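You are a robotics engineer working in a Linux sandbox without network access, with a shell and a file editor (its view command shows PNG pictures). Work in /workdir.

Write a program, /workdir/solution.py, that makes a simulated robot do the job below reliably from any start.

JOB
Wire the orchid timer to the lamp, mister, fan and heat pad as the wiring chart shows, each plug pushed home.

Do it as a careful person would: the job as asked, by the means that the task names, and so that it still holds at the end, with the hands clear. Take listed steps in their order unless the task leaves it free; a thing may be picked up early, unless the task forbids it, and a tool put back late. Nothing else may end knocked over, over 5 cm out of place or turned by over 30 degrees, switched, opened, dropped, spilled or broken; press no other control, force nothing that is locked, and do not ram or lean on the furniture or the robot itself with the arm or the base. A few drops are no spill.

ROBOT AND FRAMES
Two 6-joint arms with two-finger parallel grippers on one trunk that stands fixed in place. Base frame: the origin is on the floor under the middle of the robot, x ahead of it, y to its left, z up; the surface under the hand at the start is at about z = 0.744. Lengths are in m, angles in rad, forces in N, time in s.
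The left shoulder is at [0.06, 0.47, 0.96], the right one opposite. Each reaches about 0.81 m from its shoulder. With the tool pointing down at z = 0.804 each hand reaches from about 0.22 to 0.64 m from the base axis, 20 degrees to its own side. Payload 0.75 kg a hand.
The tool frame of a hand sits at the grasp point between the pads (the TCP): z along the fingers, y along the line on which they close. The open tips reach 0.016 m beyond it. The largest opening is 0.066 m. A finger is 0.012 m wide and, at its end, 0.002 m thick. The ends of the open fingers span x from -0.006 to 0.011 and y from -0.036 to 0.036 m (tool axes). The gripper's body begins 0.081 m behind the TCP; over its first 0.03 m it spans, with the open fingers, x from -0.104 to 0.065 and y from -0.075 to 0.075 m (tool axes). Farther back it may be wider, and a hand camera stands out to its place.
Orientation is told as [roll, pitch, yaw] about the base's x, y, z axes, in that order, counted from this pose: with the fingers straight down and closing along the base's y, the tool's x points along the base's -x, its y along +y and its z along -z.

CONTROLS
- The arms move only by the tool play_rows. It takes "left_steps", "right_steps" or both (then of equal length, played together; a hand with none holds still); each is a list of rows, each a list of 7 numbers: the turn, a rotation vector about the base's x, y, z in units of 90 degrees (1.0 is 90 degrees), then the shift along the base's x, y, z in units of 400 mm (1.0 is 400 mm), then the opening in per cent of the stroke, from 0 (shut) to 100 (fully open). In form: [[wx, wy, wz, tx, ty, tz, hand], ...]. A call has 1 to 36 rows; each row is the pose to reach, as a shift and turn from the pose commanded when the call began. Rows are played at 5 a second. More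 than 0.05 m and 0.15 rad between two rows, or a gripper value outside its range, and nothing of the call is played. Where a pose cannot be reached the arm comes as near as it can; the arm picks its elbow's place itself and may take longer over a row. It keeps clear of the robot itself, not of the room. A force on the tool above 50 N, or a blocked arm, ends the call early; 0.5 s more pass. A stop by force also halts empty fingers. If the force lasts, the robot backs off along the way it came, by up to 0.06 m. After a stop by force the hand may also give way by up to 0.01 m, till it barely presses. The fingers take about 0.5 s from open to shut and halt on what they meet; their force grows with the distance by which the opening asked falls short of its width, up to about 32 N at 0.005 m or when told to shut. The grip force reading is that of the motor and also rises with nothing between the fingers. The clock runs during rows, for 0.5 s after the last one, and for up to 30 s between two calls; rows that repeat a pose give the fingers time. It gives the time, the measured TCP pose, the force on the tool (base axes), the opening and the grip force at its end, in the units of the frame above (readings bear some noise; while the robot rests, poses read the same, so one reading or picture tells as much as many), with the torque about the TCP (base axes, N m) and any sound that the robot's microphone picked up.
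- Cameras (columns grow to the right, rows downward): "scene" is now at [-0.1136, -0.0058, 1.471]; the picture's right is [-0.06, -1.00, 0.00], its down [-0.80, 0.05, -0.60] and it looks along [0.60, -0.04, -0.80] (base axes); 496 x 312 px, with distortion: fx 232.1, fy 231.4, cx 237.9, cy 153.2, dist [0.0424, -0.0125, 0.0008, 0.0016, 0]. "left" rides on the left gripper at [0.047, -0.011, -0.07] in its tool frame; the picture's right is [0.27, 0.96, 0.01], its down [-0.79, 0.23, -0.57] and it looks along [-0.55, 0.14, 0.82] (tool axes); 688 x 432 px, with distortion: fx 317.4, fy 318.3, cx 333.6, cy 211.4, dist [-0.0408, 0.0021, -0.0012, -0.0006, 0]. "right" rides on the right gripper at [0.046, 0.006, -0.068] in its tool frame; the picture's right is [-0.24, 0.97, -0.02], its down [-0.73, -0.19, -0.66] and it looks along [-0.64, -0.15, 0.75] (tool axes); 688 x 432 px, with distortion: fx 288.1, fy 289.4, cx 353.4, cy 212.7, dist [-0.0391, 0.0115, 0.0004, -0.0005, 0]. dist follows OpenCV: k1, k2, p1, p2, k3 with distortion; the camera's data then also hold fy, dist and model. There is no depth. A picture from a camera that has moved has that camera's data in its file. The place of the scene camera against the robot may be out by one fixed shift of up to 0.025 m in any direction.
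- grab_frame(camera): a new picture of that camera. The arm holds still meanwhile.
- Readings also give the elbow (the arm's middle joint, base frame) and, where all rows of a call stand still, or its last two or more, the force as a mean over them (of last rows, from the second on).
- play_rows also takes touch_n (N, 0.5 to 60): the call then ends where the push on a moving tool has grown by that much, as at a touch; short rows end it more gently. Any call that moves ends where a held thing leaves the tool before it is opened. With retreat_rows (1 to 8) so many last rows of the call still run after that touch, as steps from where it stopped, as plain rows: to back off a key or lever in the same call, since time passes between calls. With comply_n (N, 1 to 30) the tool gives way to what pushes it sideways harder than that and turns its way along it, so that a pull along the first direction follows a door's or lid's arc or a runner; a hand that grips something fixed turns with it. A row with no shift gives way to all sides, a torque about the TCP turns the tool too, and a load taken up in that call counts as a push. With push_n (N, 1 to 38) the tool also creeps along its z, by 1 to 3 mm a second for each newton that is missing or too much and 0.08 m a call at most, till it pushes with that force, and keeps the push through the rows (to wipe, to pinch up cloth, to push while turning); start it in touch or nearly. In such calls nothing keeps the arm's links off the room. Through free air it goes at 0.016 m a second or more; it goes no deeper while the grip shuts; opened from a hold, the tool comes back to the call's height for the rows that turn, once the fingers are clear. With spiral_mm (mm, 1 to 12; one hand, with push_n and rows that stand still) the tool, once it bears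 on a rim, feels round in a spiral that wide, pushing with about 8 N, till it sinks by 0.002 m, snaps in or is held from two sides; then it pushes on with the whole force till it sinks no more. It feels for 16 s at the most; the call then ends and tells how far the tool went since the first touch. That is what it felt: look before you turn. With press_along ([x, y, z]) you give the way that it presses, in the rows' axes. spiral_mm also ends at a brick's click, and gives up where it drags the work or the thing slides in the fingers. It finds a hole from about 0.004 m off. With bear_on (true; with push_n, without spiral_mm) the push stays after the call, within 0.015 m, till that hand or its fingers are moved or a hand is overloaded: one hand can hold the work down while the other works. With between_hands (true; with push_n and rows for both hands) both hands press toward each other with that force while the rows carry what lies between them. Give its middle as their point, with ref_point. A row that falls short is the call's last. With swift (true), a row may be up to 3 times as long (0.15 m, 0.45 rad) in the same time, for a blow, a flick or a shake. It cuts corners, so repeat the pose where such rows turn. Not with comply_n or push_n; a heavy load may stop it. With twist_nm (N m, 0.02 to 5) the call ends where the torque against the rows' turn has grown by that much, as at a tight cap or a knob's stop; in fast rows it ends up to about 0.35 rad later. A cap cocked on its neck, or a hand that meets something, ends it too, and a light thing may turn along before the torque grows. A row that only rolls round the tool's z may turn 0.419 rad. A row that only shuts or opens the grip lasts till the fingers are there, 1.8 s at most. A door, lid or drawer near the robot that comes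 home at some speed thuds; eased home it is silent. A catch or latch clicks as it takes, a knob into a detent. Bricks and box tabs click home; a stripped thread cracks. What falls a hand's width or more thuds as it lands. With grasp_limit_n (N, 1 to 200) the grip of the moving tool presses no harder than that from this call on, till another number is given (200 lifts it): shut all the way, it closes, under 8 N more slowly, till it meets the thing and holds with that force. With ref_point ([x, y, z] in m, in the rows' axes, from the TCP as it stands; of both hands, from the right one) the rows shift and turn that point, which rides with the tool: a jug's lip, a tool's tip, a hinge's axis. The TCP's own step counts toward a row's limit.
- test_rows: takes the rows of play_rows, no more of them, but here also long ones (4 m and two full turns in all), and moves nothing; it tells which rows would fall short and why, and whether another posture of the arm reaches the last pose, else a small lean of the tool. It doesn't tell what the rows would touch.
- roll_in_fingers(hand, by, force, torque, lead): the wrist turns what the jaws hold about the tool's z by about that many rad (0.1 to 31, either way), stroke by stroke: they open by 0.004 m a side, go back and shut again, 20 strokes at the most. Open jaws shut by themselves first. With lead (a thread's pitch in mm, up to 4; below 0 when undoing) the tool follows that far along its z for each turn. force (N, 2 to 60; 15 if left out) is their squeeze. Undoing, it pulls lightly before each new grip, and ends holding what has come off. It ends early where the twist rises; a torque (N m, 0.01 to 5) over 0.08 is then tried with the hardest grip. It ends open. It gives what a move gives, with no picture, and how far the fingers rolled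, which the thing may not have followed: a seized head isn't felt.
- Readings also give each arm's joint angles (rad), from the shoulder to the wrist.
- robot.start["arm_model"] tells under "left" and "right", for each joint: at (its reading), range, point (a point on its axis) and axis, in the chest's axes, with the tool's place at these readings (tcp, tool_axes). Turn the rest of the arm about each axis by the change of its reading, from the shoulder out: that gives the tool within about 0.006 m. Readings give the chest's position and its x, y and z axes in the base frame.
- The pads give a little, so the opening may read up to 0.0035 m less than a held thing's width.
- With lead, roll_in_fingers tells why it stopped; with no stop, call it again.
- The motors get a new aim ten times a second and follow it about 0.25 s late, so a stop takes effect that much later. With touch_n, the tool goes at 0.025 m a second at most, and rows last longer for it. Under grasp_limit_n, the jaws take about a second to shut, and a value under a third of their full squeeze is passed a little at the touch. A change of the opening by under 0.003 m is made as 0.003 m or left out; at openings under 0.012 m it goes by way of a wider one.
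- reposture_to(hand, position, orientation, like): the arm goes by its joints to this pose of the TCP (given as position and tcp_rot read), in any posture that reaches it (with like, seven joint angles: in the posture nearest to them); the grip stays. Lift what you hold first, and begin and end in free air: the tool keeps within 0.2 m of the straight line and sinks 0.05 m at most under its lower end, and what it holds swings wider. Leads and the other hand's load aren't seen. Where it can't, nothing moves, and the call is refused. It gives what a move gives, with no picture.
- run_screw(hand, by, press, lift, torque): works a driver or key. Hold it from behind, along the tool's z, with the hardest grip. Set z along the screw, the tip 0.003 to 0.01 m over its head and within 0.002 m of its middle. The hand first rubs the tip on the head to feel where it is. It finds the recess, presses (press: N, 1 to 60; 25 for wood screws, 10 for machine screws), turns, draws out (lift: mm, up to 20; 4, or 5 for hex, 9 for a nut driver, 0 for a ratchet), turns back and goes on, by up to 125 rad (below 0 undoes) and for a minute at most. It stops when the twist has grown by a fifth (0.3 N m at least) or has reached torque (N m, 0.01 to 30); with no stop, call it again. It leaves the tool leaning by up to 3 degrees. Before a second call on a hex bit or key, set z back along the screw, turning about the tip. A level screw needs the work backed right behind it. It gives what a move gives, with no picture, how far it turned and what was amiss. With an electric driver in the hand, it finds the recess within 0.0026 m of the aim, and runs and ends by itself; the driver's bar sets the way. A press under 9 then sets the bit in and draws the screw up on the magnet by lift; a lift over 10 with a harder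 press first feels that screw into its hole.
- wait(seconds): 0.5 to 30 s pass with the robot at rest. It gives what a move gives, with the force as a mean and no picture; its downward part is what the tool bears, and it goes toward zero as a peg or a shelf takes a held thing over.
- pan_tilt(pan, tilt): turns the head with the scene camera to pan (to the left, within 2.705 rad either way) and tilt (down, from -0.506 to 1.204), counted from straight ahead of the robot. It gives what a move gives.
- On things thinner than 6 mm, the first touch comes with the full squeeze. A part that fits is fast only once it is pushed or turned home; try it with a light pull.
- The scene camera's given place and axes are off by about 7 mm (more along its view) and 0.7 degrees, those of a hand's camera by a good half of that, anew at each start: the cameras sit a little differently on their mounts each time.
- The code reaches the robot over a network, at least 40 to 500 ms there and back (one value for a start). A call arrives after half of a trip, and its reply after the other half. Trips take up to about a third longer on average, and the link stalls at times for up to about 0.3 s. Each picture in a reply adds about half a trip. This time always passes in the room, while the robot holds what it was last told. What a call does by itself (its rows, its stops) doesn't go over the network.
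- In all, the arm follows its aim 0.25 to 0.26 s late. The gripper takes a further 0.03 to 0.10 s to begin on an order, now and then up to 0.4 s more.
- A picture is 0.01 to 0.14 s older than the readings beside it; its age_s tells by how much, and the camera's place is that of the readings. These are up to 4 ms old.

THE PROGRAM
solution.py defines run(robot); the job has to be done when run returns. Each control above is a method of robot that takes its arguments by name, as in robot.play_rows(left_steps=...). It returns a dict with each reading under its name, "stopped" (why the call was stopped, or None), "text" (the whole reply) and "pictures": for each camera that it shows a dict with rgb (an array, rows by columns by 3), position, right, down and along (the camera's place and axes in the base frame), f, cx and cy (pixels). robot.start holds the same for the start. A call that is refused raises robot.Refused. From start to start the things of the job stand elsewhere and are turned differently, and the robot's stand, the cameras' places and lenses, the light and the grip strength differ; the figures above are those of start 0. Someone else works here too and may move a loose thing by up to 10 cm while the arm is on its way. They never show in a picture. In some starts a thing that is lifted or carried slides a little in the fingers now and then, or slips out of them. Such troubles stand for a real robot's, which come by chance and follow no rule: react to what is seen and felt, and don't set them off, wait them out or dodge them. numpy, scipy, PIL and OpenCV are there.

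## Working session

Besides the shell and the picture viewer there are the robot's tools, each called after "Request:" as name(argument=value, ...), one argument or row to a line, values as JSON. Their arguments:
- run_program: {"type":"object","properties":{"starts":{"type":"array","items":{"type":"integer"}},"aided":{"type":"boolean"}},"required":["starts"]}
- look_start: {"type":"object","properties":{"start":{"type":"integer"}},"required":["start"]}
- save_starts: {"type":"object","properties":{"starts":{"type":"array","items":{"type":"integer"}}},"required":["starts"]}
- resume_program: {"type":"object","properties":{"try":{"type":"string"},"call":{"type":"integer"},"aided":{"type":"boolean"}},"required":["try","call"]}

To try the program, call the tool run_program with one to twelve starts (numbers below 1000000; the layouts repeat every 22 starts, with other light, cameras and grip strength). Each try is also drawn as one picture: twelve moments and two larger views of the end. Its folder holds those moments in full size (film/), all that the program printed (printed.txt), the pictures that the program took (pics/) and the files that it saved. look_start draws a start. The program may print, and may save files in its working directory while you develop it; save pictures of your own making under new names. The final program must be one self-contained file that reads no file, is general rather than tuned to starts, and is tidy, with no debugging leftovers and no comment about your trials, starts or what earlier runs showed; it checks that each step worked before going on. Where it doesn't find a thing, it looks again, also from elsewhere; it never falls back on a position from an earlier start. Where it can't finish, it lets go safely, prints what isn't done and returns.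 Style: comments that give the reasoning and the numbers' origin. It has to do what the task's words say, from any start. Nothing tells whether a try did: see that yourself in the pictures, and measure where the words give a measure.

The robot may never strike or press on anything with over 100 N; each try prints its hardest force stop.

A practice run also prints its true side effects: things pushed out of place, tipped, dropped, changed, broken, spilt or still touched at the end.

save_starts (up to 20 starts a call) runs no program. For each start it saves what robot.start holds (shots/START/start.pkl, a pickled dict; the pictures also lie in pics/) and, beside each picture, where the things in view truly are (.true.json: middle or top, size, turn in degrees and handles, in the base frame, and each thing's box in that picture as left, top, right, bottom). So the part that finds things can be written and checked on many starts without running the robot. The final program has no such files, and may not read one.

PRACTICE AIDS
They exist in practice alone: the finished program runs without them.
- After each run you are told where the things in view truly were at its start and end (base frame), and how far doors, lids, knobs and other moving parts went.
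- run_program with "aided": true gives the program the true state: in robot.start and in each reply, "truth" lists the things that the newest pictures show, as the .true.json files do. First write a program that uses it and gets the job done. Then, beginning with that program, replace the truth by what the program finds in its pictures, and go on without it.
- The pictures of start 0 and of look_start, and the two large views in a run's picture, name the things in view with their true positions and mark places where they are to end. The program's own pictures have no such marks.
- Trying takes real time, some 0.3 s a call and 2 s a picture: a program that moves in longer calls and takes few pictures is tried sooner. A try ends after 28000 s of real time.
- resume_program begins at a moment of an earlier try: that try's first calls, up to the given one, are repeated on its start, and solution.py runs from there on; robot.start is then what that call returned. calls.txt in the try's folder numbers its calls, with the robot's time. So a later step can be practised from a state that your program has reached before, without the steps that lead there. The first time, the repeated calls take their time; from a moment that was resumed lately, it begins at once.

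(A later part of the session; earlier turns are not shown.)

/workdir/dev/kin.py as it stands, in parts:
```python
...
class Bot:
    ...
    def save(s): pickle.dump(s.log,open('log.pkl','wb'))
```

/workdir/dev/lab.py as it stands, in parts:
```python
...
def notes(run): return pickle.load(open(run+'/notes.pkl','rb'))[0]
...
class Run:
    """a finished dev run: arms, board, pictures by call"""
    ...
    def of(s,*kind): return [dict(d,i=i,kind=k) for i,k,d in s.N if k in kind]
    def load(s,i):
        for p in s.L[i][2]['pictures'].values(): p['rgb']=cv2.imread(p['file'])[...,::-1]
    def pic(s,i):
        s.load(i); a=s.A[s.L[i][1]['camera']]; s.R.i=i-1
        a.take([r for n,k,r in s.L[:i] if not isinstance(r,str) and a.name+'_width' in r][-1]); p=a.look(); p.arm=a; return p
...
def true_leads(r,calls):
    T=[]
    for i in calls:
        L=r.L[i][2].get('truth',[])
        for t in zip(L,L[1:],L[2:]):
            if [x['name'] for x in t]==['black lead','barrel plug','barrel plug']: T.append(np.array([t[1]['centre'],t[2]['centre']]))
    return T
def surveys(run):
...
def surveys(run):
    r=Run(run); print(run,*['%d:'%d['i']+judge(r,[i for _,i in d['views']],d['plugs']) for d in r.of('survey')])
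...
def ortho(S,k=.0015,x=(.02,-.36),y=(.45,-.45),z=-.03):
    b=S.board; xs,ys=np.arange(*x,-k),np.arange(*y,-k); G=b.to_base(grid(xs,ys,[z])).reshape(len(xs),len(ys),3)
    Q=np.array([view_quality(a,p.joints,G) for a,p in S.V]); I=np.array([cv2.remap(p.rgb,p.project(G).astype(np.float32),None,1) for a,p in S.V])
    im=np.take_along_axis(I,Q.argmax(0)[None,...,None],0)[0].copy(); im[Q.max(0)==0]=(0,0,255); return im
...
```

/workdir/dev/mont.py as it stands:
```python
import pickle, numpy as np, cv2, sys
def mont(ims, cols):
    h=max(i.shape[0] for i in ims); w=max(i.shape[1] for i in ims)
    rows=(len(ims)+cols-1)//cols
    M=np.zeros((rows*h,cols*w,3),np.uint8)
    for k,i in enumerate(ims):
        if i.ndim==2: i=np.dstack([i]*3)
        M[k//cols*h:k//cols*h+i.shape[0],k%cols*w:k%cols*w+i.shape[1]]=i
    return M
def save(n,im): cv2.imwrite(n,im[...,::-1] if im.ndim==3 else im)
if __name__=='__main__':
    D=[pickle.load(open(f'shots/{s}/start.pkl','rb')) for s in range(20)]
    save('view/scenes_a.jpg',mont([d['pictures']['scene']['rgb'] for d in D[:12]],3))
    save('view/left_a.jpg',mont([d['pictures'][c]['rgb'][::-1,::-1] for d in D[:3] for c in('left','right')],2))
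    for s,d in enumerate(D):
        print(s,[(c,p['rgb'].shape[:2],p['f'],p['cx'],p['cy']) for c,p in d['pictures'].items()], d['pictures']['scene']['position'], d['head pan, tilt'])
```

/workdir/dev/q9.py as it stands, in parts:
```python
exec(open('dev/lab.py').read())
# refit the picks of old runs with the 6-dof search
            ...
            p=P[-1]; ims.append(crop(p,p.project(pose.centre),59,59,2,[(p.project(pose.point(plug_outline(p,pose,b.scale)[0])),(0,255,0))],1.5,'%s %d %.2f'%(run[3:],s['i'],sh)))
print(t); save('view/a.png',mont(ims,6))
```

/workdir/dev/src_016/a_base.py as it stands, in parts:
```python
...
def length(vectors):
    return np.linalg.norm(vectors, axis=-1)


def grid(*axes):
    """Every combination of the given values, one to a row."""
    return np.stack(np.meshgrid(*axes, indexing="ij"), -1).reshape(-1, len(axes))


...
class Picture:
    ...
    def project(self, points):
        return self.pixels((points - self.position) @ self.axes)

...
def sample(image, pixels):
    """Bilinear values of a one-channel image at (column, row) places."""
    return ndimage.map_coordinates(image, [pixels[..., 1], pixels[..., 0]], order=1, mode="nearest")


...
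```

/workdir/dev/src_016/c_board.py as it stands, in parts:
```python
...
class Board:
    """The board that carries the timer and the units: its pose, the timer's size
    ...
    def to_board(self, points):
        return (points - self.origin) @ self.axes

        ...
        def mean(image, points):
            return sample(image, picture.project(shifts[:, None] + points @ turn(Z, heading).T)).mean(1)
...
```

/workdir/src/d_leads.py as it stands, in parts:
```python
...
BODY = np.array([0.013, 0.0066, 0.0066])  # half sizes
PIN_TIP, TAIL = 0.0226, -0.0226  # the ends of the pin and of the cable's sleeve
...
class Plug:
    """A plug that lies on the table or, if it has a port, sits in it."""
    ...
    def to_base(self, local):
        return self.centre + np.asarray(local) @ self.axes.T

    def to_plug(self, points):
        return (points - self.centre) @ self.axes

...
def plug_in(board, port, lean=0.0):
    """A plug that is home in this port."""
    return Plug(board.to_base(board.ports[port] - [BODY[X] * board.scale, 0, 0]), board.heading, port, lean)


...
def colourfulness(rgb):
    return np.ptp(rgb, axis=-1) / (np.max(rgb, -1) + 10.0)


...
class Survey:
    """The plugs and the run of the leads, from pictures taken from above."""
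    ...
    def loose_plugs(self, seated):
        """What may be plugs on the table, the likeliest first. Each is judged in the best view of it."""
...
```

Request:
run_program(
  starts=[21,9,5,15,6,8],
  aided=true,
)

```text
start 21: the program ran to its end; ended at 1538 s after 729 calls; force stops 2, the hardest at 52 N; side effects: none; picture: runs/018_start21/film.png
truly, at the start (base frame, m): black lead middle [0.262, 0.227, 0.738]; barrel plug middle [0.386, 0.187, 0.743], turned 67.0 degrees; barrel plug middle [0.288, 0.1, 0.743], turned 11.0 degrees; black lead middle [0.311, 0.075, 0.74]; barrel plug middle [0.419, 0.159, 0.743], turned 101.0 degrees; barrel plug middle [0.424, -0.028, 0.743], turned 70.0 degrees; black lead middle [0.417, -0.01, 0.738]; barrel plug middle [0.512, 0.034, 0.743], turned 44.0 degrees; barrel plug middle [0.528, -0.096, 0.743], turned 43.0 degrees; black lead middle [0.419, -0.379, 0.738]; barrel plug middle [0.411, -0.238, 0.743], turned 163.0 degrees; barrel plug middle [0.522, -0.315, 0.743], turned 159.0 degrees; perch middle [0.34, 0.496, 0.754], turned -71.0 degrees; perch middle [0.323, 0.545, 0.754], turned -71.0 degrees; ant moat middle [0.433, 0.543, 0.744], turned 107.0 degrees; perch block middle [0.327, 0.574, 0.745], turned -71.0 degrees
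truly, at the end (base frame, m): black lead middle [0.421, 0.209, 0.765]; barrel plug middle [0.476, 0.36, 0.771], turned -80.0 degrees; barrel plug middle [0.511, 0.063, 0.771], turned 95.0 degrees; black lead middle [0.391, 0.188, 0.748]; barrel plug middle [0.412, 0.147, 0.743], turned 83.0 degrees; barrel plug middle [0.506, 0.102, 0.771], turned 96.0 degrees; black lead middle [0.451, -0.089, 0.742]; barrel plug middle [0.53, -0.053, 0.743], turned 10.0 degrees; barrel plug middle [0.397, 0.039, 0.745], turned 79.0 degrees; black lead middle [0.448, -0.129, 0.751]; barrel plug middle [0.515, 0.022, 0.771], turned 99.0 degrees; barrel plug middle [0.55, -0.274, 0.771], turned 93.0 degrees; perch middle [0.34, 0.496, 0.754], turned -71.0 degrees; perch middle [0.323, 0.545, 0.754], turned -71.0 degrees; perch middle [0.305, 0.594, 0.754], turned -71.0 degrees; perch block middle [0.327, 0.574, 0.745], turned -71.0 degrees
65 r 7; 109 r 4; 153 l 1; 196 l 2; 238 l 0; 294 l 3; 330 r drag; 353 r drag; 381 l shift; 412 l pull; 444 l drag; Looking again: the left arm was stopped: stopped in row 4 (left hand): the force on the tool passed its limit at 52 N (the readings are from after the stop); the commanded pose is now the measured one.
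472 l drag; Looking again: the left arm was stopped: stopped in row 19 (left hand): the arm was blocked (hand on something outside); the commanded pose is now the measured one.
505 l drag; Looking again: the left arm was stopped: stopped in row 12 (left hand): the arm was blocked; the commanded pose is now the measured one.
534 r drag; Looking again: the right arm was stopped: stopped in row 12 (right hand): the arm was blocked; the commanded pose is now the measured one.
565 l drag; 592 l drag; Looking again: the left arm was stopped: stopped in row 8 (left hand): the arm was blocked; the commanded pose is now the measured one.
624 l drag; 657 l drag; 693 l 0; Not finished: a dozen steps in a row got no further.

start 9: the program ran to its end; ended at 730 s after 398 calls; force stops 0; side effects: none; picture: runs/018_start9/film.png
truly, at the start (base frame, m): black lead middle [0.257, 0.296, 0.741]; barrel plug middle [0.336, 0.311, 0.741], turned 77.0 degrees; barrel plug middle [0.383, 0.342, 0.743], turned 101.0 degrees; black lead middle [0.254, 0.087, 0.737]; barrel plug middle [0.358, 0.081, 0.741], turned 44.0 degrees; barrel plug middle [0.35, -0.014, 0.741], turned 59.0 degrees; black lead middle [0.304, -0.102, 0.737]; barrel plug middle [0.404, -0.03, 0.741], turned 107.0 degrees; barrel plug middle [0.427, -0.106, 0.741], turned 107.0 degrees; black lead middle [0.41, -0.357, 0.737]; barrel plug middle [0.38, -0.249, 0.741], turned -169.0 degrees; barrel plug middle [0.429, -0.236, 0.741], turned -158.0 degrees; perch middle [0.3, 0.477, 0.753], turned -82.0 degrees; wiring chart middle [0.722, 0.071, 0.861], turned -82.0 degrees; ant moat middle [0.45, 0.5, 0.743], turned 91.0 degrees; perch middle [0.292, 0.53, 0.753], turned -82.0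 degrees
truly, at the end (base frame, m): black lead middle [0.341, 0.185, 0.757]; barrel plug middle [0.404, 0.347, 0.77], turned 99.0 degrees; barrel plug middle [0.447, 0.05, 0.769], turned 98.0 degrees; black lead middle [0.32, 0.13, 0.749]; barrel plug middle [0.422, 0.214, 0.769], turned 99.0 degrees; barrel plug middle [0.44, 0.088, 0.769], turned 98.0 degrees; black lead middle [0.355, -0.105, 0.752]; barrel plug middle [0.459, -0.027, 0.769], turned 98.0 degrees; barrel plug middle [0.476, -0.152, 0.77], turned 98.0 degrees; black lead middle [0.392, -0.148, 0.753]; barrel plug middle [0.453, 0.011, 0.77], turned 99.0 degrees; barrel plug middle [0.498, -0.286, 0.771], turned 99.0 degrees; perch middle [0.3, 0.477, 0.753], turned -82.0 degrees; perch middle [0.292, 0.53, 0.753], turned -82.0 degrees; perch middle [0.285, 0.583, 0.753], turned -82.0 degrees; perch block middle [0.302, 0.559, 0.744], turned -82.0 degrees
59 l 1; 99 l 2; 142 r 6; 184 r 5; 221 l 3; 268 l 0; 302 r 4; 338 r 7; All eight plugs are home, as the chart shows.

start 5: the program ran to its end; ended at 1166 s after 570 calls; force stops 1, the hardest at 51 N; side effects: none; picture: runs/018_start5/film.png
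truly, at the start (base frame, m): black lead middle [0.365, 0.346, 0.75]; barrel plug middle [0.463, 0.441, 0.754], turned 123.0 degrees; barrel plug middle [0.489, 0.285, 0.754], turned 78.0 degrees; black lead middle [0.372, 0.19, 0.75]; barrel plug middle [0.502, 0.166, 0.754], turned 69.0 degrees; barrel plug middle [0.458, 0.146, 0.754], turned 100.0 degrees; black lead middle [0.365, -0.048, 0.75]; barrel plug middle [0.465, 0.024, 0.754], turned 107.0 degrees; barrel plug middle [0.488, -0.052, 0.754], turned 107.0 degrees; black lead middle [0.322, -0.148, 0.751]; barrel plug middle [0.396, -0.029, 0.754], turned 136.0 degrees; barrel plug middle [0.454, -0.185, 0.754], turned 85.0 degrees; perch middle [0.315, 0.485, 0.768], turned -105.0 degrees; perch middle [0.33, 0.542, 0.768], turned -105.0 degrees; perch block middle [0.352, 0.567, 0.758], turned -105.0 degrees; perch middle [0.345, 0.599, 0.768], turned -105.0 degrees
truly, at the end (base frame, m): black lead middle [0.439, 0.269, 0.776]; barrel plug middle [0.488, 0.439, 0.783], turned 97.0 degrees; barrel plug middle [0.516, 0.142, 0.783], turned 92.0 degrees; black lead middle [0.436, 0.202, 0.765]; barrel plug middle [0.501, 0.305, 0.783], turned 97.0 degrees; barrel plug middle [0.511, 0.181, 0.782], turned 94.0 degrees; black lead middle [0.45, -0.056, 0.763]; barrel plug middle [0.52, 0.101, 0.782], turned 96.0 degrees; barrel plug middle [0.548, -0.197, 0.783], turned 94.0 degrees; black lead middle [0.416, -0.015, 0.765]; barrel plug middle [0.523, 0.061, 0.783], turned 95.0 degrees; barrel plug middle [0.535, -0.063, 0.783], turned 95.0 degrees; perch middle [0.315, 0.485, 0.768], turned -105.0 degrees; perch middle [0.33, 0.542, 0.768], turned -105.0 degrees; perch middle [0.345, 0.599,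 0.768], turned -105.0 degrees; perch block middle [0.352, 0.567, 0.758], turned -105.0 degrees
56 r 7; 91 r shift; 115 l 4; 152 r 6; 187 r 5; 226 l 2; 259 l drag; 284 l 1; Looking again: no plug that is still to go in was found within reach.
329 l 0; 365 l drag; Looking again: no plug that is still to go in was found within reach.
398 l drag; 422 l drag; Looking again: the left arm was stopped: stopped in row 7 (left hand): the force on the tool passed its limit at 51 N (the readings are from after the stop); the commanded pose is now the measured one.
443 l drag; 469 l drag; 499 l 3; All eight plugs are home, as the chart shows.

start 15: the program ran to its end; ended at 629 s after 358 calls; force stops 0; side effects: none; picture: runs/018_start15/film.png
truly, at the start (base frame, m): black lead middle [0.338, 0.258, 0.747]; barrel plug middle [0.471, 0.275, 0.751], turned 91.0 degrees; barrel plug middle [0.406, 0.141, 0.751], turned 44.0 degrees; black lead middle [0.372, 0.133, 0.746]; barrel plug middle [0.484, 0.191, 0.751], turned 94.0 degrees; barrel plug middle [0.489, 0.111, 0.751], turned 94.0 degrees; black lead middle [0.337, -0.082, 0.746]; barrel plug middle [0.393, 0.016, 0.751], turned 139.0 degrees; barrel plug middle [0.485, -0.101, 0.751], turned 90.0 degrees; black lead middle [0.297, -0.236, 0.746]; barrel plug middle [0.41, -0.26, 0.751], turned 51.0 degrees; barrel plug middle [0.396, -0.298, 0.751], turned 84.0 degrees; perch middle [0.363, 0.401, 0.762], turned -112.0 degrees
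truly, at the end (base frame, m): black lead middle [0.448, 0.177, 0.766]; barrel plug middle [0.537, 0.326, 0.779], turned 90.0 degrees; barrel plug middle [0.531, 0.026, 0.779], turned 89.0 degrees; black lead middle [0.42, 0.122, 0.759]; barrel plug middle [0.534, 0.191, 0.779], turned 89.0 degrees; barrel plug middle [0.532, 0.065, 0.779], turned 89.0 degrees; black lead middle [0.417, -0.103, 0.758]; barrel plug middle [0.529, -0.052, 0.779], turned 89.0 degrees; barrel plug middle [0.526, -0.179, 0.779], turned 89.0 degrees; black lead middle [0.441, -0.161, 0.766]; barrel plug middle [0.53, -0.013, 0.779], turned 89.0 degrees; barrel plug middle [0.524, -0.314, 0.779], turned 89.0 degrees; perch middle [0.363, 0.401, 0.762], turned -112.0 degrees; perch middle [0.383, 0.45, 0.762], turned -112.0 degrees; perch middle [0.403, 0.5, 0.762], turned -112.0 degrees; perch block middle [0.405, 0.47, 0.754], turned -112.0 degrees
58 r 6; 93 r 5; 130 l 1; 165 l 2; 201 l 0; 239 l 3; 273 r 7; 307 r 4; All eight plugs are home, as the chart shows.

start 6: the program ran to its end; ended at 813 s after 404 calls; force stops 0; side effects: none; picture: runs/018_start6/film.png
truly, at the start (base frame, m): black lead middle [0.347, 0.095, 0.749]; barrel plug middle [0.447, 0.09, 0.753], turned 63.0 degrees; barrel plug middle [0.47, 0.056, 0.753], turned 89.0 degrees; black lead middle [0.36, -0.023, 0.749]; barrel plug middle [0.494, -0.012, 0.753], turned 69.0 degrees; barrel plug middle [0.445, -0.083, 0.753], turned 94.0 degrees; black lead middle [0.293, -0.139, 0.749]; barrel plug middle [0.414, -0.152, 0.753], turned 49.0 degrees; barrel plug middle [0.351, -0.267, 0.753], turned 49.0 degrees; black lead middle [0.302, -0.403, 0.749]; barrel plug middle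 [0.383, -0.303, 0.753], turned 128.0 degrees; barrel plug middle [0.43, -0.406, 0.753], turned 103.0 degrees; perch middle [0.488, 0.328, 0.766], turned -114.0 degrees; wiring chart middle [0.788, -0.203, 0.882], turned -106.0 degrees; perch middle [0.51, 0.379, 0.766], turned -114.0 degrees
truly, at the end (base frame, m): black lead middle [0.479, 0.021, 0.767]; barrel plug middle [0.6, 0.144, 0.781], turned 76.0 degrees; barrel plug middle [0.522, -0.146, 0.781], turned 75.0 degrees; black lead middle [0.439, -0.019, 0.762]; barrel plug middle [0.563, 0.014, 0.781], turned 76.0 degrees; barrel plug middle [0.531, -0.11, 0.782], turned 76.0 degrees; black lead middle [0.378, -0.25, 0.764]; barrel plug middle [0.503, -0.22, 0.781], turned 75.0 degrees; barrel plug middle [0.47, -0.343, 0.782], turned 75.0 degrees; black lead middle [0.392, -0.309, 0.763]; barrel plug middle [0.511, -0.184, 0.781], turned 77.0 degrees; barrel plug middle [0.438, -0.474, 0.781], turned 74.0 degrees; perch middle [0.488, 0.328, 0.766], turned -114.0 degrees; perch middle [0.51, 0.379, 0.766], turned -114.0 degrees; perch middle [0.532, 0.43, 0.766], turned -114.0 degrees; perch block middle [0.534, 0.398, 0.757], turned -114.0 degrees
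57 l 0; 94 l shift; 122 r 3; 155 l 1; 191 r drag; 215 r 2; 249 r 7; 284 r 4; 319 r 5; 351 r 6; All eight plugs are home, as the chart shows.

start 8: the program ran to its end; ended at 708 s after 427 calls; force stops 0; side effects: none; picture: runs/018_start8/film.png
truly, at the start (base frame, m): black lead middle [0.363, 0.348, 0.738]; barrel plug middle [0.488, 0.296, 0.742], turned 33.0 degrees; barrel plug middle [0.338, 0.207, 0.742], turned 20.0 degrees; black lead middle [0.337, 0.037, 0.738]; barrel plug middle [0.378, 0.14, 0.742], turned 140.0 degrees; barrel plug middle [0.456, 0.086, 0.742], turned 95.0 degrees; black lead middle [0.31, -0.053, 0.739]; barrel plug middle [0.397, 0.038, 0.742], turned 116.0 degrees; barrel plug middle [0.443, -0.085, 0.742], turned 91.0 degrees; black lead middle [0.271, -0.196, 0.738]; barrel plug middle [0.382, -0.191, 0.742], turned 82.0 degrees; barrel plug middle [0.383, -0.261, 0.742], turned 70.0 degrees; perch middle [0.393, 0.498, 0.753], turned -56.0 degrees; ant moat middle [0.48, 0.474, 0.744], turned 138.0 degrees
truly, at the end (base frame, m): black lead middle [0.444, 0.188, 0.75]; barrel plug middle [0.529, 0.336, 0.769], turned 90.0 degrees; barrel plug middle [0.524, 0.036, 0.769], turned 89.0 degrees; black lead middle [0.413, 0.134, 0.75]; barrel plug middle [0.525, 0.202, 0.769], turned 90.0 degrees; barrel plug middle [0.524, 0.073, 0.769], turned 90.0 degrees; black lead middle [0.411, -0.104, 0.751]; barrel plug middle [0.524, -0.039, 0.77], turned 90.0 degrees; barrel plug middle [0.522, -0.168, 0.77], turned 90.0 degrees; black lead middle [0.439, -0.152, 0.758]; barrel plug middle [0.524, -0.002, 0.77], turned 90.0 degrees; barrel plug middle [0.524, -0.303, 0.77], turned 89.0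 degrees; perch middle [0.364, 0.541, 0.753], turned -56.0 degrees; perch middle [0.393, 0.498, 0.753], turned -56.0 degrees; perch middle [0.335, 0.584, 0.753], turned -56.0 degrees; perch block middle [0.36, 0.57, 0.745], turned -56.0 degrees
59 l 0; 96 l 3; 133 r 6; 168 r 5; 204 r 7; 244 r 4; 280 l 1; 322 l shift; Looking again: a plug was not where it had been seen.
337 l drag; 366 l 2; All eight plugs are home, as the chart shows.
```

```bash
cd /workdir; python3 - <<'E'
exec(open('dev/lab.py').read())
for s in(21,5,6,8,9,15): surveys('018s%d'%s)
E
cat > dev/q10.py <<'E'
exec(open('dev/lab.py').read())
# as-run surveys with the step that followed
ims=[]; R={}
for arg in sys.argv[1:]:
    run,ii=arg.split(':'); r=Run(run)
    for i in map(int,ii.split(',')):
        d=[d for d in r.of('survey') if d['i']==i][0]; S=Survey.__new__(Survey); S.board=b=r.b; S.V=[(r.A[n],r.pic(c)) for n,c in d['views']]
        k=.0012; im=ortho(S,k,(.02,-.27),(.42,-.42)); px=lambda P:((np.array([.42,.02])-b.to_board(P)[...,1::-1])/k).round().astype(np.int32)
        col=iter([(255,0,0),(0,200,0),(0,100,255),(255,0,255)]+[(0,255,255)]*9)
        for j,p in enumerate(d['plugs']):
            if p[3]<j: continue
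            c=next(col); cv2.polylines(im,[px(p[5])],False,c)
            for e in(p,d['plugs'][p[3]]): cv2.polylines(im,[px(Plug(*e[:2]).to_base([[-.013,.008,0],[.013,.008,0],[.023,0,0],[.013,-.008,0],[-.013,-.008,0]]))],True,c)
        st=[s for s in r.of('step') if i<=s['i']<i+8]
        for s in st: cv2.arrowedLine(im,tuple(map(int,px(s['grasp']))),tuple(map(int,px(b.to_base(b.ports[s['port']]) if s['direct'] else s['spot'][0]))),(255,255,255))
        cv2.putText(im,'%s %d'%(run,i),(3,230),0,.5,(0,0,255)); ims.append(im)
save('view/a.png',mont(ims,2))
E
```

```text
018s21 62:35,38,66,14 106:39,30,32,14 151:30,38,51,23 194:50,30,13WRONGOFF12,33OFF10 236:46,39,30,47OFF8 292:30,30,30,32WRONGOFF37 330:30,22,30,9WRONGOFF36 353:21,11,5,1WRONGOFF143,0WRONGOFF124,0WRONGOFF65 378:29,11,11,28WRONGOFF78,0WRONG,0WRONGOFF161 409:29,8WRONGOFF159,11,11,0WRONGOFF188 444:29,14,14,5WRONGOFF127,0WRONGOFF48 469:46,22OFF100,26,34 505:34,26,30,11WRONGOFF162,0WRONGOFF58 534:30,17WRONGOFF125,26,30 565:30,13,12,4OFF146,0WRONGOFF48 592:30,11,11,1OFF19,0WRONGOFF62 624:30,11,11,3WRONGOFF126,0WRONGOFF59 657:32,11,11,20WRONGOFF152,0WRONGOFF10 691:0,11,11,16WRONGOFF149,0WRONGOFF11
018s5 53:62,59,55,58 88:29,43,39,30 113:8,25,30,30 150:55,38,41,60 184:45,37,35,29 224:30,30,39,30 259:30,30,43,0 281:33,30,30,30 316:18,30,30,7WRONGOFF91 327:11,30,31,0 365:31OFF7,20,30,30 387:39,30,30,4OFF125,0WRONGOFF93 398:18,30,30,30 422:30,30,30,2WRONGOFF55,0WRONGOFF80 443:30,30,30,0WRONGOFF74 469:30,30,30,13WRONGOFF89,0WRONGOFF78 495:34OFF8,20,33,30 569:30,2,33,33
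018s6 55:10,62,10,62 92:62,10,47,10 119:64,10,48,10 153:47,10,47,10 191:43,57,48,59 212:30,50,48,30 246:30,30,47,49 282:34,34,42,49 316:33,33,49,49 348:30,30,24,25 403:30,30,24,25
018s8 56:44,45,51,47 93:30,30,34,33 131:33,41,37,34 165:36,58,34,33 201:34,36,30,34 241:39,37,56,32 278:41,30,30,34 318:39,42,33,33 337:35,30,30,30 363:40,56,30,30 426:35,30,30,30
018s9 57:61,63,62,21 97:47,46,48,40 139:47,47,47,30 181:47,47,46,42 219:47,45,46,42 265:20,20,30,47 300:24,24,38,39 335:25,25,38,30 397:26,26,30,30
018s15 56:62,62,62,63 91:63,30,47,48 127:38,48,30,48 162:48,45,48,47 198:30,30,30,30 236:30,30,45,48 271:30,30,45,47 304:28,30,30,55 357:28,29,30,30
```

```bash
cd /workdir && python3 dev/q10.py 018s21:194,292,330,353,378,444 018s5:259,316,365,387,398,422
```

```text
(no output)
```

View /workdir/view/a.png

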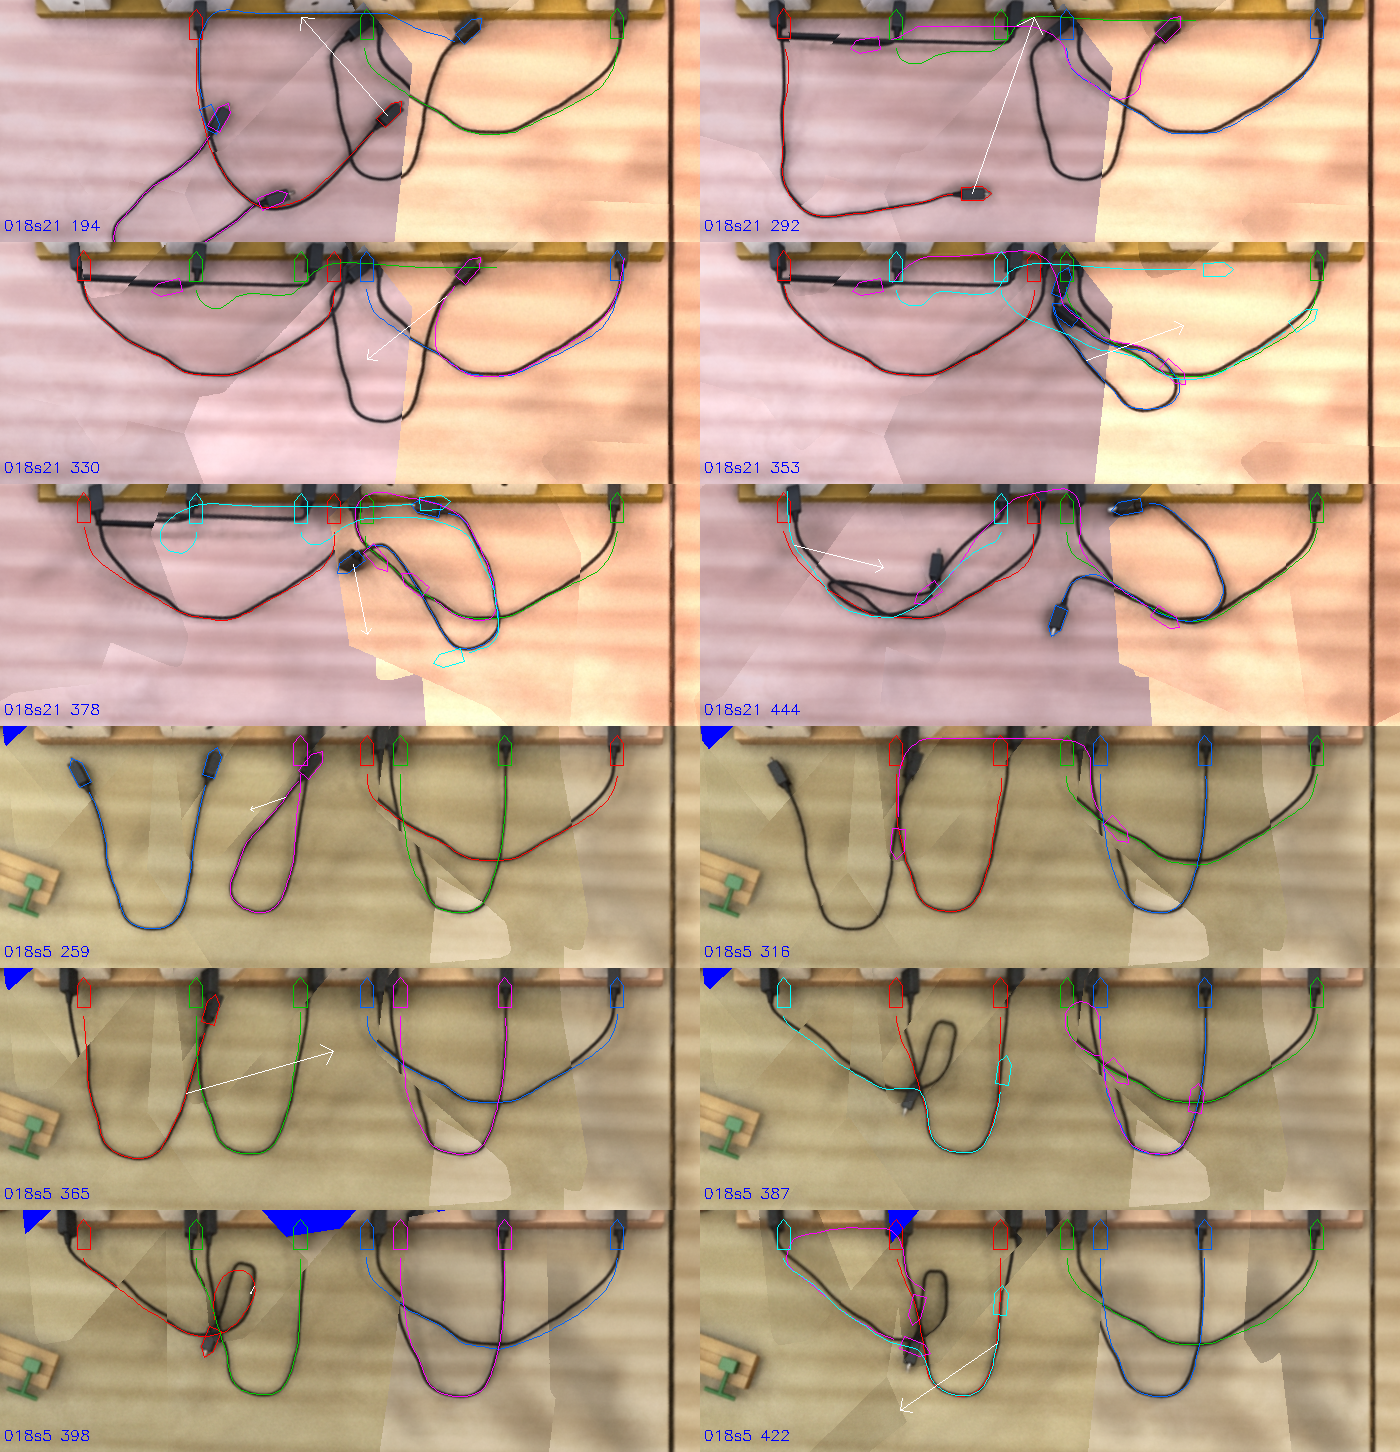

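```bash
cd /workdir
cat >> dev/lab.py <<'E'
def truth_of(r,d):
    """true leads (n,2,3) in the run's own frame"""
    if not hasattr(r,'off'):
        d0=r.of('survey')[0]; T=np.array(true_leads(r,[i for _,i in d0['views']])).reshape(-1,3); C=np.array([p[0] for p in d0['plugs']]); r.off=np.zeros(3)
        for _ in range(3): r.off=np.median(T[length(C[:,None]+r.off-T).argmin(1)]-C,0)
    T=[]
    for t in true_leads(r,[i for _,i in d['views']]):
        if all(length(t-u).max()>.006 for u in T): T.append(t)
    return np.reshape(T,(-1,2,3))-r.off
def distinct(r):
    out=[]; last=None
    for d in r.of('survey'):
        T=truth_of(r,d).reshape(-1,3)
        if last is None or len(T)!=len(last) or length(T[:,None]-last).min(1).max()>.012: out.append(d); last=T
    return out
RUNS=['012s0','012s10']+['016s%d'%s for s in(21,3,14,9)]+['018s%d'%s for s in(21,9,5,15,6,8)]
def pmap(f,L):
    import multiprocessing as mp
    cv2.setNumThreads(0)
    with mp.get_context('fork').Pool(2) as P: return P.map(f,L,1)
E
cat > dev/r1.py <<'E'
import os; os.environ['OPENBLAS_NUM_THREADS']='1'
exec(open('dev/lab.py').read())
G=grid(np.arange(-.04,.0401,.001),np.arange(-.02,.0201,.001),[0]).reshape(81,41,3)
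def job(run):
    r=Run(run); out=[]; miss=[]
    for d in distinct(r):
        V=[(r.A[n],r.pic(i)) for n,i in d['views']]; S=Survey(r.b,V); T=truth_of(r,d).reshape(-1,3); seated=[plug_in(r.b,p[2]) for p in d['plugs'] if p[2] is not None]
        T=np.reshape([t for t in T if all(length(t-s.centre)>.012 for s in seated)],(-1,3)); hit=set()
        for p in S.loose_plugs(seated):
            k=np.argmin([length((q.position-p.centre)/(q.position-p.centre)[2]-p.sight) for q in S.pictures]); pic=S.pictures[k]
            e=length((T-p.centre)-(T-p.centre)[:,2:]*p.sight); ok=len(T) and e.min()<.007
            if ok: hit.add(e.argmin())
            u=pic.project(p.to_base(G*r.b.scale)).astype(np.float32)
            out.append(dict(run=run,i=d['i'],ok=bool(ok),e=e.min() if len(T) else 1,doubt=p.doubt,rgb=cv2.remap(pic.rgb,u,None,1),dark=sample(S.darks[k],u),eye=p.to_plug(pic.position),at=r.b.to_board(p.centre)))
        miss+=[(run,d['i'],(r.b.to_board(t)*1e3+[0,0,29]).round()) for j,t in enumerate(T) if j not in hit]
    return out,miss
O=pmap(job,RUNS); C=sum([o[0] for o in O],[]); pickle.dump(C,open('dev/r1.pkl','wb'))
print(*sum([o[1] for o in O],[]))
for ok in(1,0): print(ok,np.histogram([c['doubt'] for c in C if c['ok']==ok],[0,.01,1,2,3,4,5,6,7,8,9,20])[0])
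E
time python3 dev/r1.py | sed 's/array//g; s/  */ /g'
```

```text
('018s21', 194, ([-217., 88., 0.])) ('018s21', 194, ([-16., -8., 0.])) ('018s21', 236, ([-16., -8., 0.])) ('018s21', 292, ([-16., -8., 0.])) ('018s21', 330, ([-16., -8., 0.])) ('018s5', 259, ([-28., 48., 0.])) ('018s5', 316, ([-27., 166., 0.])) ('018s5', 422, ([-151., 167., 1.]))
1 [432 35 37 23 20 9 6 5 7 2 2]
0 [ 0 12 30 67 110 130 152 254 333 307 426]
real	2m55.831s
user	4m59.199s
sys	0m9.147s
```

```bash
cd /workdir && python3 - <<'E'
exec(open('dev/lab.py').read())
C=pickle.load(open('dev/r1.pkl','rb'))
def im(c):
    x=cv2.resize(c['rgb'][::-1,::-1],None,fx=1.6,fy=1.6,interpolation=cv2.INTER_CUBIC); cv2.putText(x,'%.1f'%c['doubt'],(1,10),0,.35,(0,0,255)); return x
A=sorted([c for c in C if c['ok']],key=lambda c:-c['doubt'])[:60]; B=sorted([c for c in C if not c['ok']],key=lambda c:c['doubt'])[:120:2]
save('view/a.png',mont([im(c) for c in A+B],20))
E
```

```text
(no output)
```

View /workdir/view/a.png

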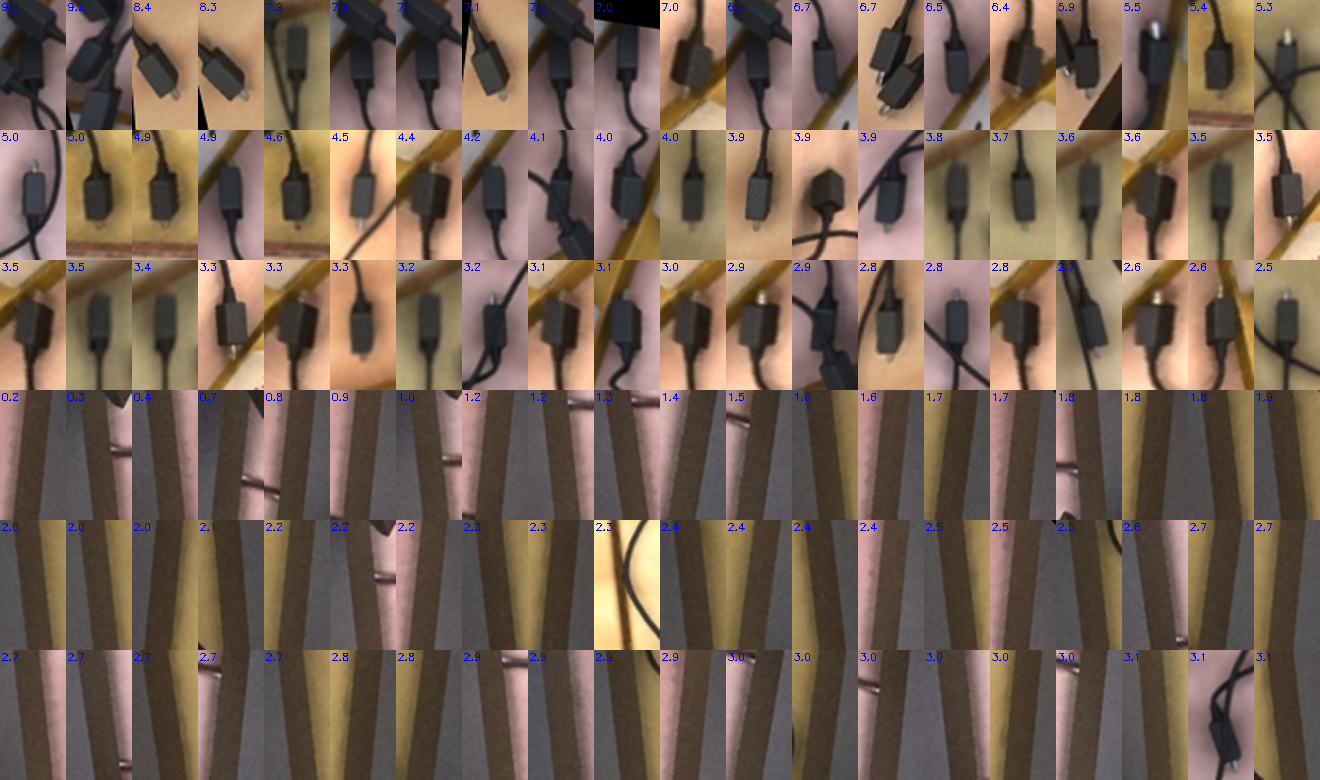

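```bash
cd /workdir && cat > dev/r2.py <<'E'
exec(open('dev/lab.py').read())
C=pickle.load(open('dev/r1.pkl','rb')); B={r:Board(*[d for i,k,d in notes(glob.glob('runs/'+r.replace('s','_start'))[0]) if k=='cal'][0]['board']) for r in {c['run'] for c in C}}
for c in C: c['x']=B[c['run']].to_base(c['at'])[0]
print('false x',np.histogram([c['x'] for c in C if not c['ok']],[0,.1,.12,.14,.16,.18,.2,.25,.3,1])[0],'true min x',min(c['x'] for c in C if c['ok']))
C=[c for c in C if c['x']>.17 and not any(o['run']==c['run'] and o['i']==c['i'] and o['ok'] and (o['doubt']<c['doubt'] or not c['ok']) and length(o['at']-c['at'])<.014 for o in C)]
def feats(c,off=.0014):
    eye=c['eye']
    def D(l): l=np.array(l,float); q=l+(l-eye)*(l[:,2:]/(eye[2]-l[:,2:])); return np.clip(ndimage.map_coordinates(c['dark'],[(q[:,0]+.04)*1e3,(q[:,1]+.02)*1e3],order=1,mode='nearest'),.15,.9)
    rim=np.vstack([np.roll(grid(s,[-1,1],[-1,1]),a,1) for a,s in enumerate([[-.8,-.27,.27,.8],[-.7,.7],[-.7,.7]])]); o=np.trunc(rim); w=((eye*o>BODY).sum(-1)==1)*length(eye*o)
    i,e=D(rim*BODY-off*o),D(rim*BODY+off*o); av=lambda v,m:np.average(v[m],weights=w[m]+1e-9)
    sl=grid(np.linspace(TAIL+.005,TAIL-.007,4),[0],[0]); a=.006*np.cross(eye,[1,0,0])/length(eye[1:])
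    side,front,rear=o[:,0]==0,o[:,0]>0,o[:,0]<0; ins=D(grid([-.6,0,.6],[-.4,.4],[0])*BODY)
    return [av(i,side),av(e,side),av(i,front),av(e,front),av(i,rear),av(e,rear),D(sl).mean(),np.r_[D(sl+a),D(sl-a)].mean(),D(-sl[2:]).mean(),ins.mean(),ins.std(),D([[.018,0,0],[.02,0,0]]).mean(),colourfulness(c['rgb'][36:45,18:23].mean((0,1)))]
N='si so fi fo ri ro sl sla beyond in insd pin col'.split()
F=np.array([feats(c) for c in C]); y=np.array([c['ok'] for c in C]); print(y.sum(),(~y).sum())
def fit(F,lam=.02):
    A=np.c_[F-F.mean(0),np.ones(len(F))]; o=optimize.minimize(lambda w:np.logaddexp(0,-(2*y-1)*(A@w)).sum()+lam*w[:-1]@w[:-1],np.zeros(A.shape[1])); z=A@o.x
    print('loss %.1f'%np.logaddexp(0,-(2*y-1)*z).sum(),o.x[:-1].round(1),'b %.1f'%(o.x[-1]-F.mean(0)@o.x[:-1]),'low true',np.sort(z[y])[:12].round(1),'high false',np.sort(z[~y])[::-1][:8].round(1)); return z
fit(np.array([[-c['doubt']/40] for c in C])); print(N); fit(F); g=dict(zip(N,F.T))
z=fit(np.c_[g['si']-g['so'],g['fi']-g['fo'],g['ri']-g['ro'],g['sl']-g['sla'],g['beyond'],g['in'],g['insd']])
z=fit(np.c_[g['si']-g['so'],g['fi']-g['fo'],g['ri']-g['ro'],g['sl']-(2*g['sla']+g['beyond'])/3,g['in']])
z=fit(F)
def im(j):
    x=cv2.resize(C[j]['rgb'][::-1,::-1],None,fx=1.6,fy=1.6,interpolation=cv2.INTER_CUBIC); cv2.putText(x,'%.1f'%z[j],(1,10),0,.35,(0,0,255)); return x
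save('view/a.png',mont([im(j) for j in [j for j in z.argsort() if y[j]][:20]+[j for j in (-z).argsort() if not y[j]][:20]],20))
E
python3 dev/r2.py
```

```text
false x [ 35  22   6 376 559   2  16  64 741] true min x 0.28165920823398605
518 839
loss 104.8 [40.9] b 3.7 low true [-6.  -4.3 -4.  -3.6 -3.5 -3.5 -3.3 -1.8 -1.7 -1.4 -1.3 -0.8] high false [2.7 1.4 1.4 1.4 0.9 0.6 0.6 0.6]
['si', 'so', 'fi', 'fo', 'ri', 'ro', 'sl', 'sla', 'beyond', 'in', 'insd', 'pin', 'col']
loss 17.1 [12.8 -3.8  9.  -5.8  9.2 -3.7  5.4 -5.2  2.2  5.3 -8.8 -2.3 -8.8] b -22.5 low true [-1.2 -0.7  0.8  1.7  1.8  1.8  1.9  2.   2.   2.1  2.1  2.1] high false [ 1.5  1.   0.1 -0.4 -0.4 -0.5 -0.7 -1.2]
loss 25.9 [ 11.6   9.4  10.2   4.2   1.3  13.5 -14.7] b -21.9 low true [-2.4 -1.7 -0.8 -0.6 -0.3 -0.1  0.3  0.3  0.4  1.   1.1  1.4] high false [ 0.5  0.1 -0.1 -0.2 -0.4 -1.  -1.  -1.2]
loss 37.7 [11.3  7.5 12.3  3.3 22.3] b -29.0 low true [-3.  -2.5 -1.9 -1.4 -1.  -0.6 -0.6 -0.6 -0.3  0.9  1.1  1.1] high false [ 1.   0.4  0.3  0.2  0.  -0.4 -0.7 -1. ]
loss 17.1 [12.8 -3.8  9.  -5.8  9.2 -3.7  5.4 -5.2  2.2  5.3 -8.8 -2.3 -8.8] b -22.5 low true [-1.2 -0.7  0.8  1.7  1.8  1.8  1.9  2.   2.   2.1  2.1  2.1] high false [ 1.5  1.   0.1 -0.4 -0.4 -0.5 -0.7 -1.2]
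```

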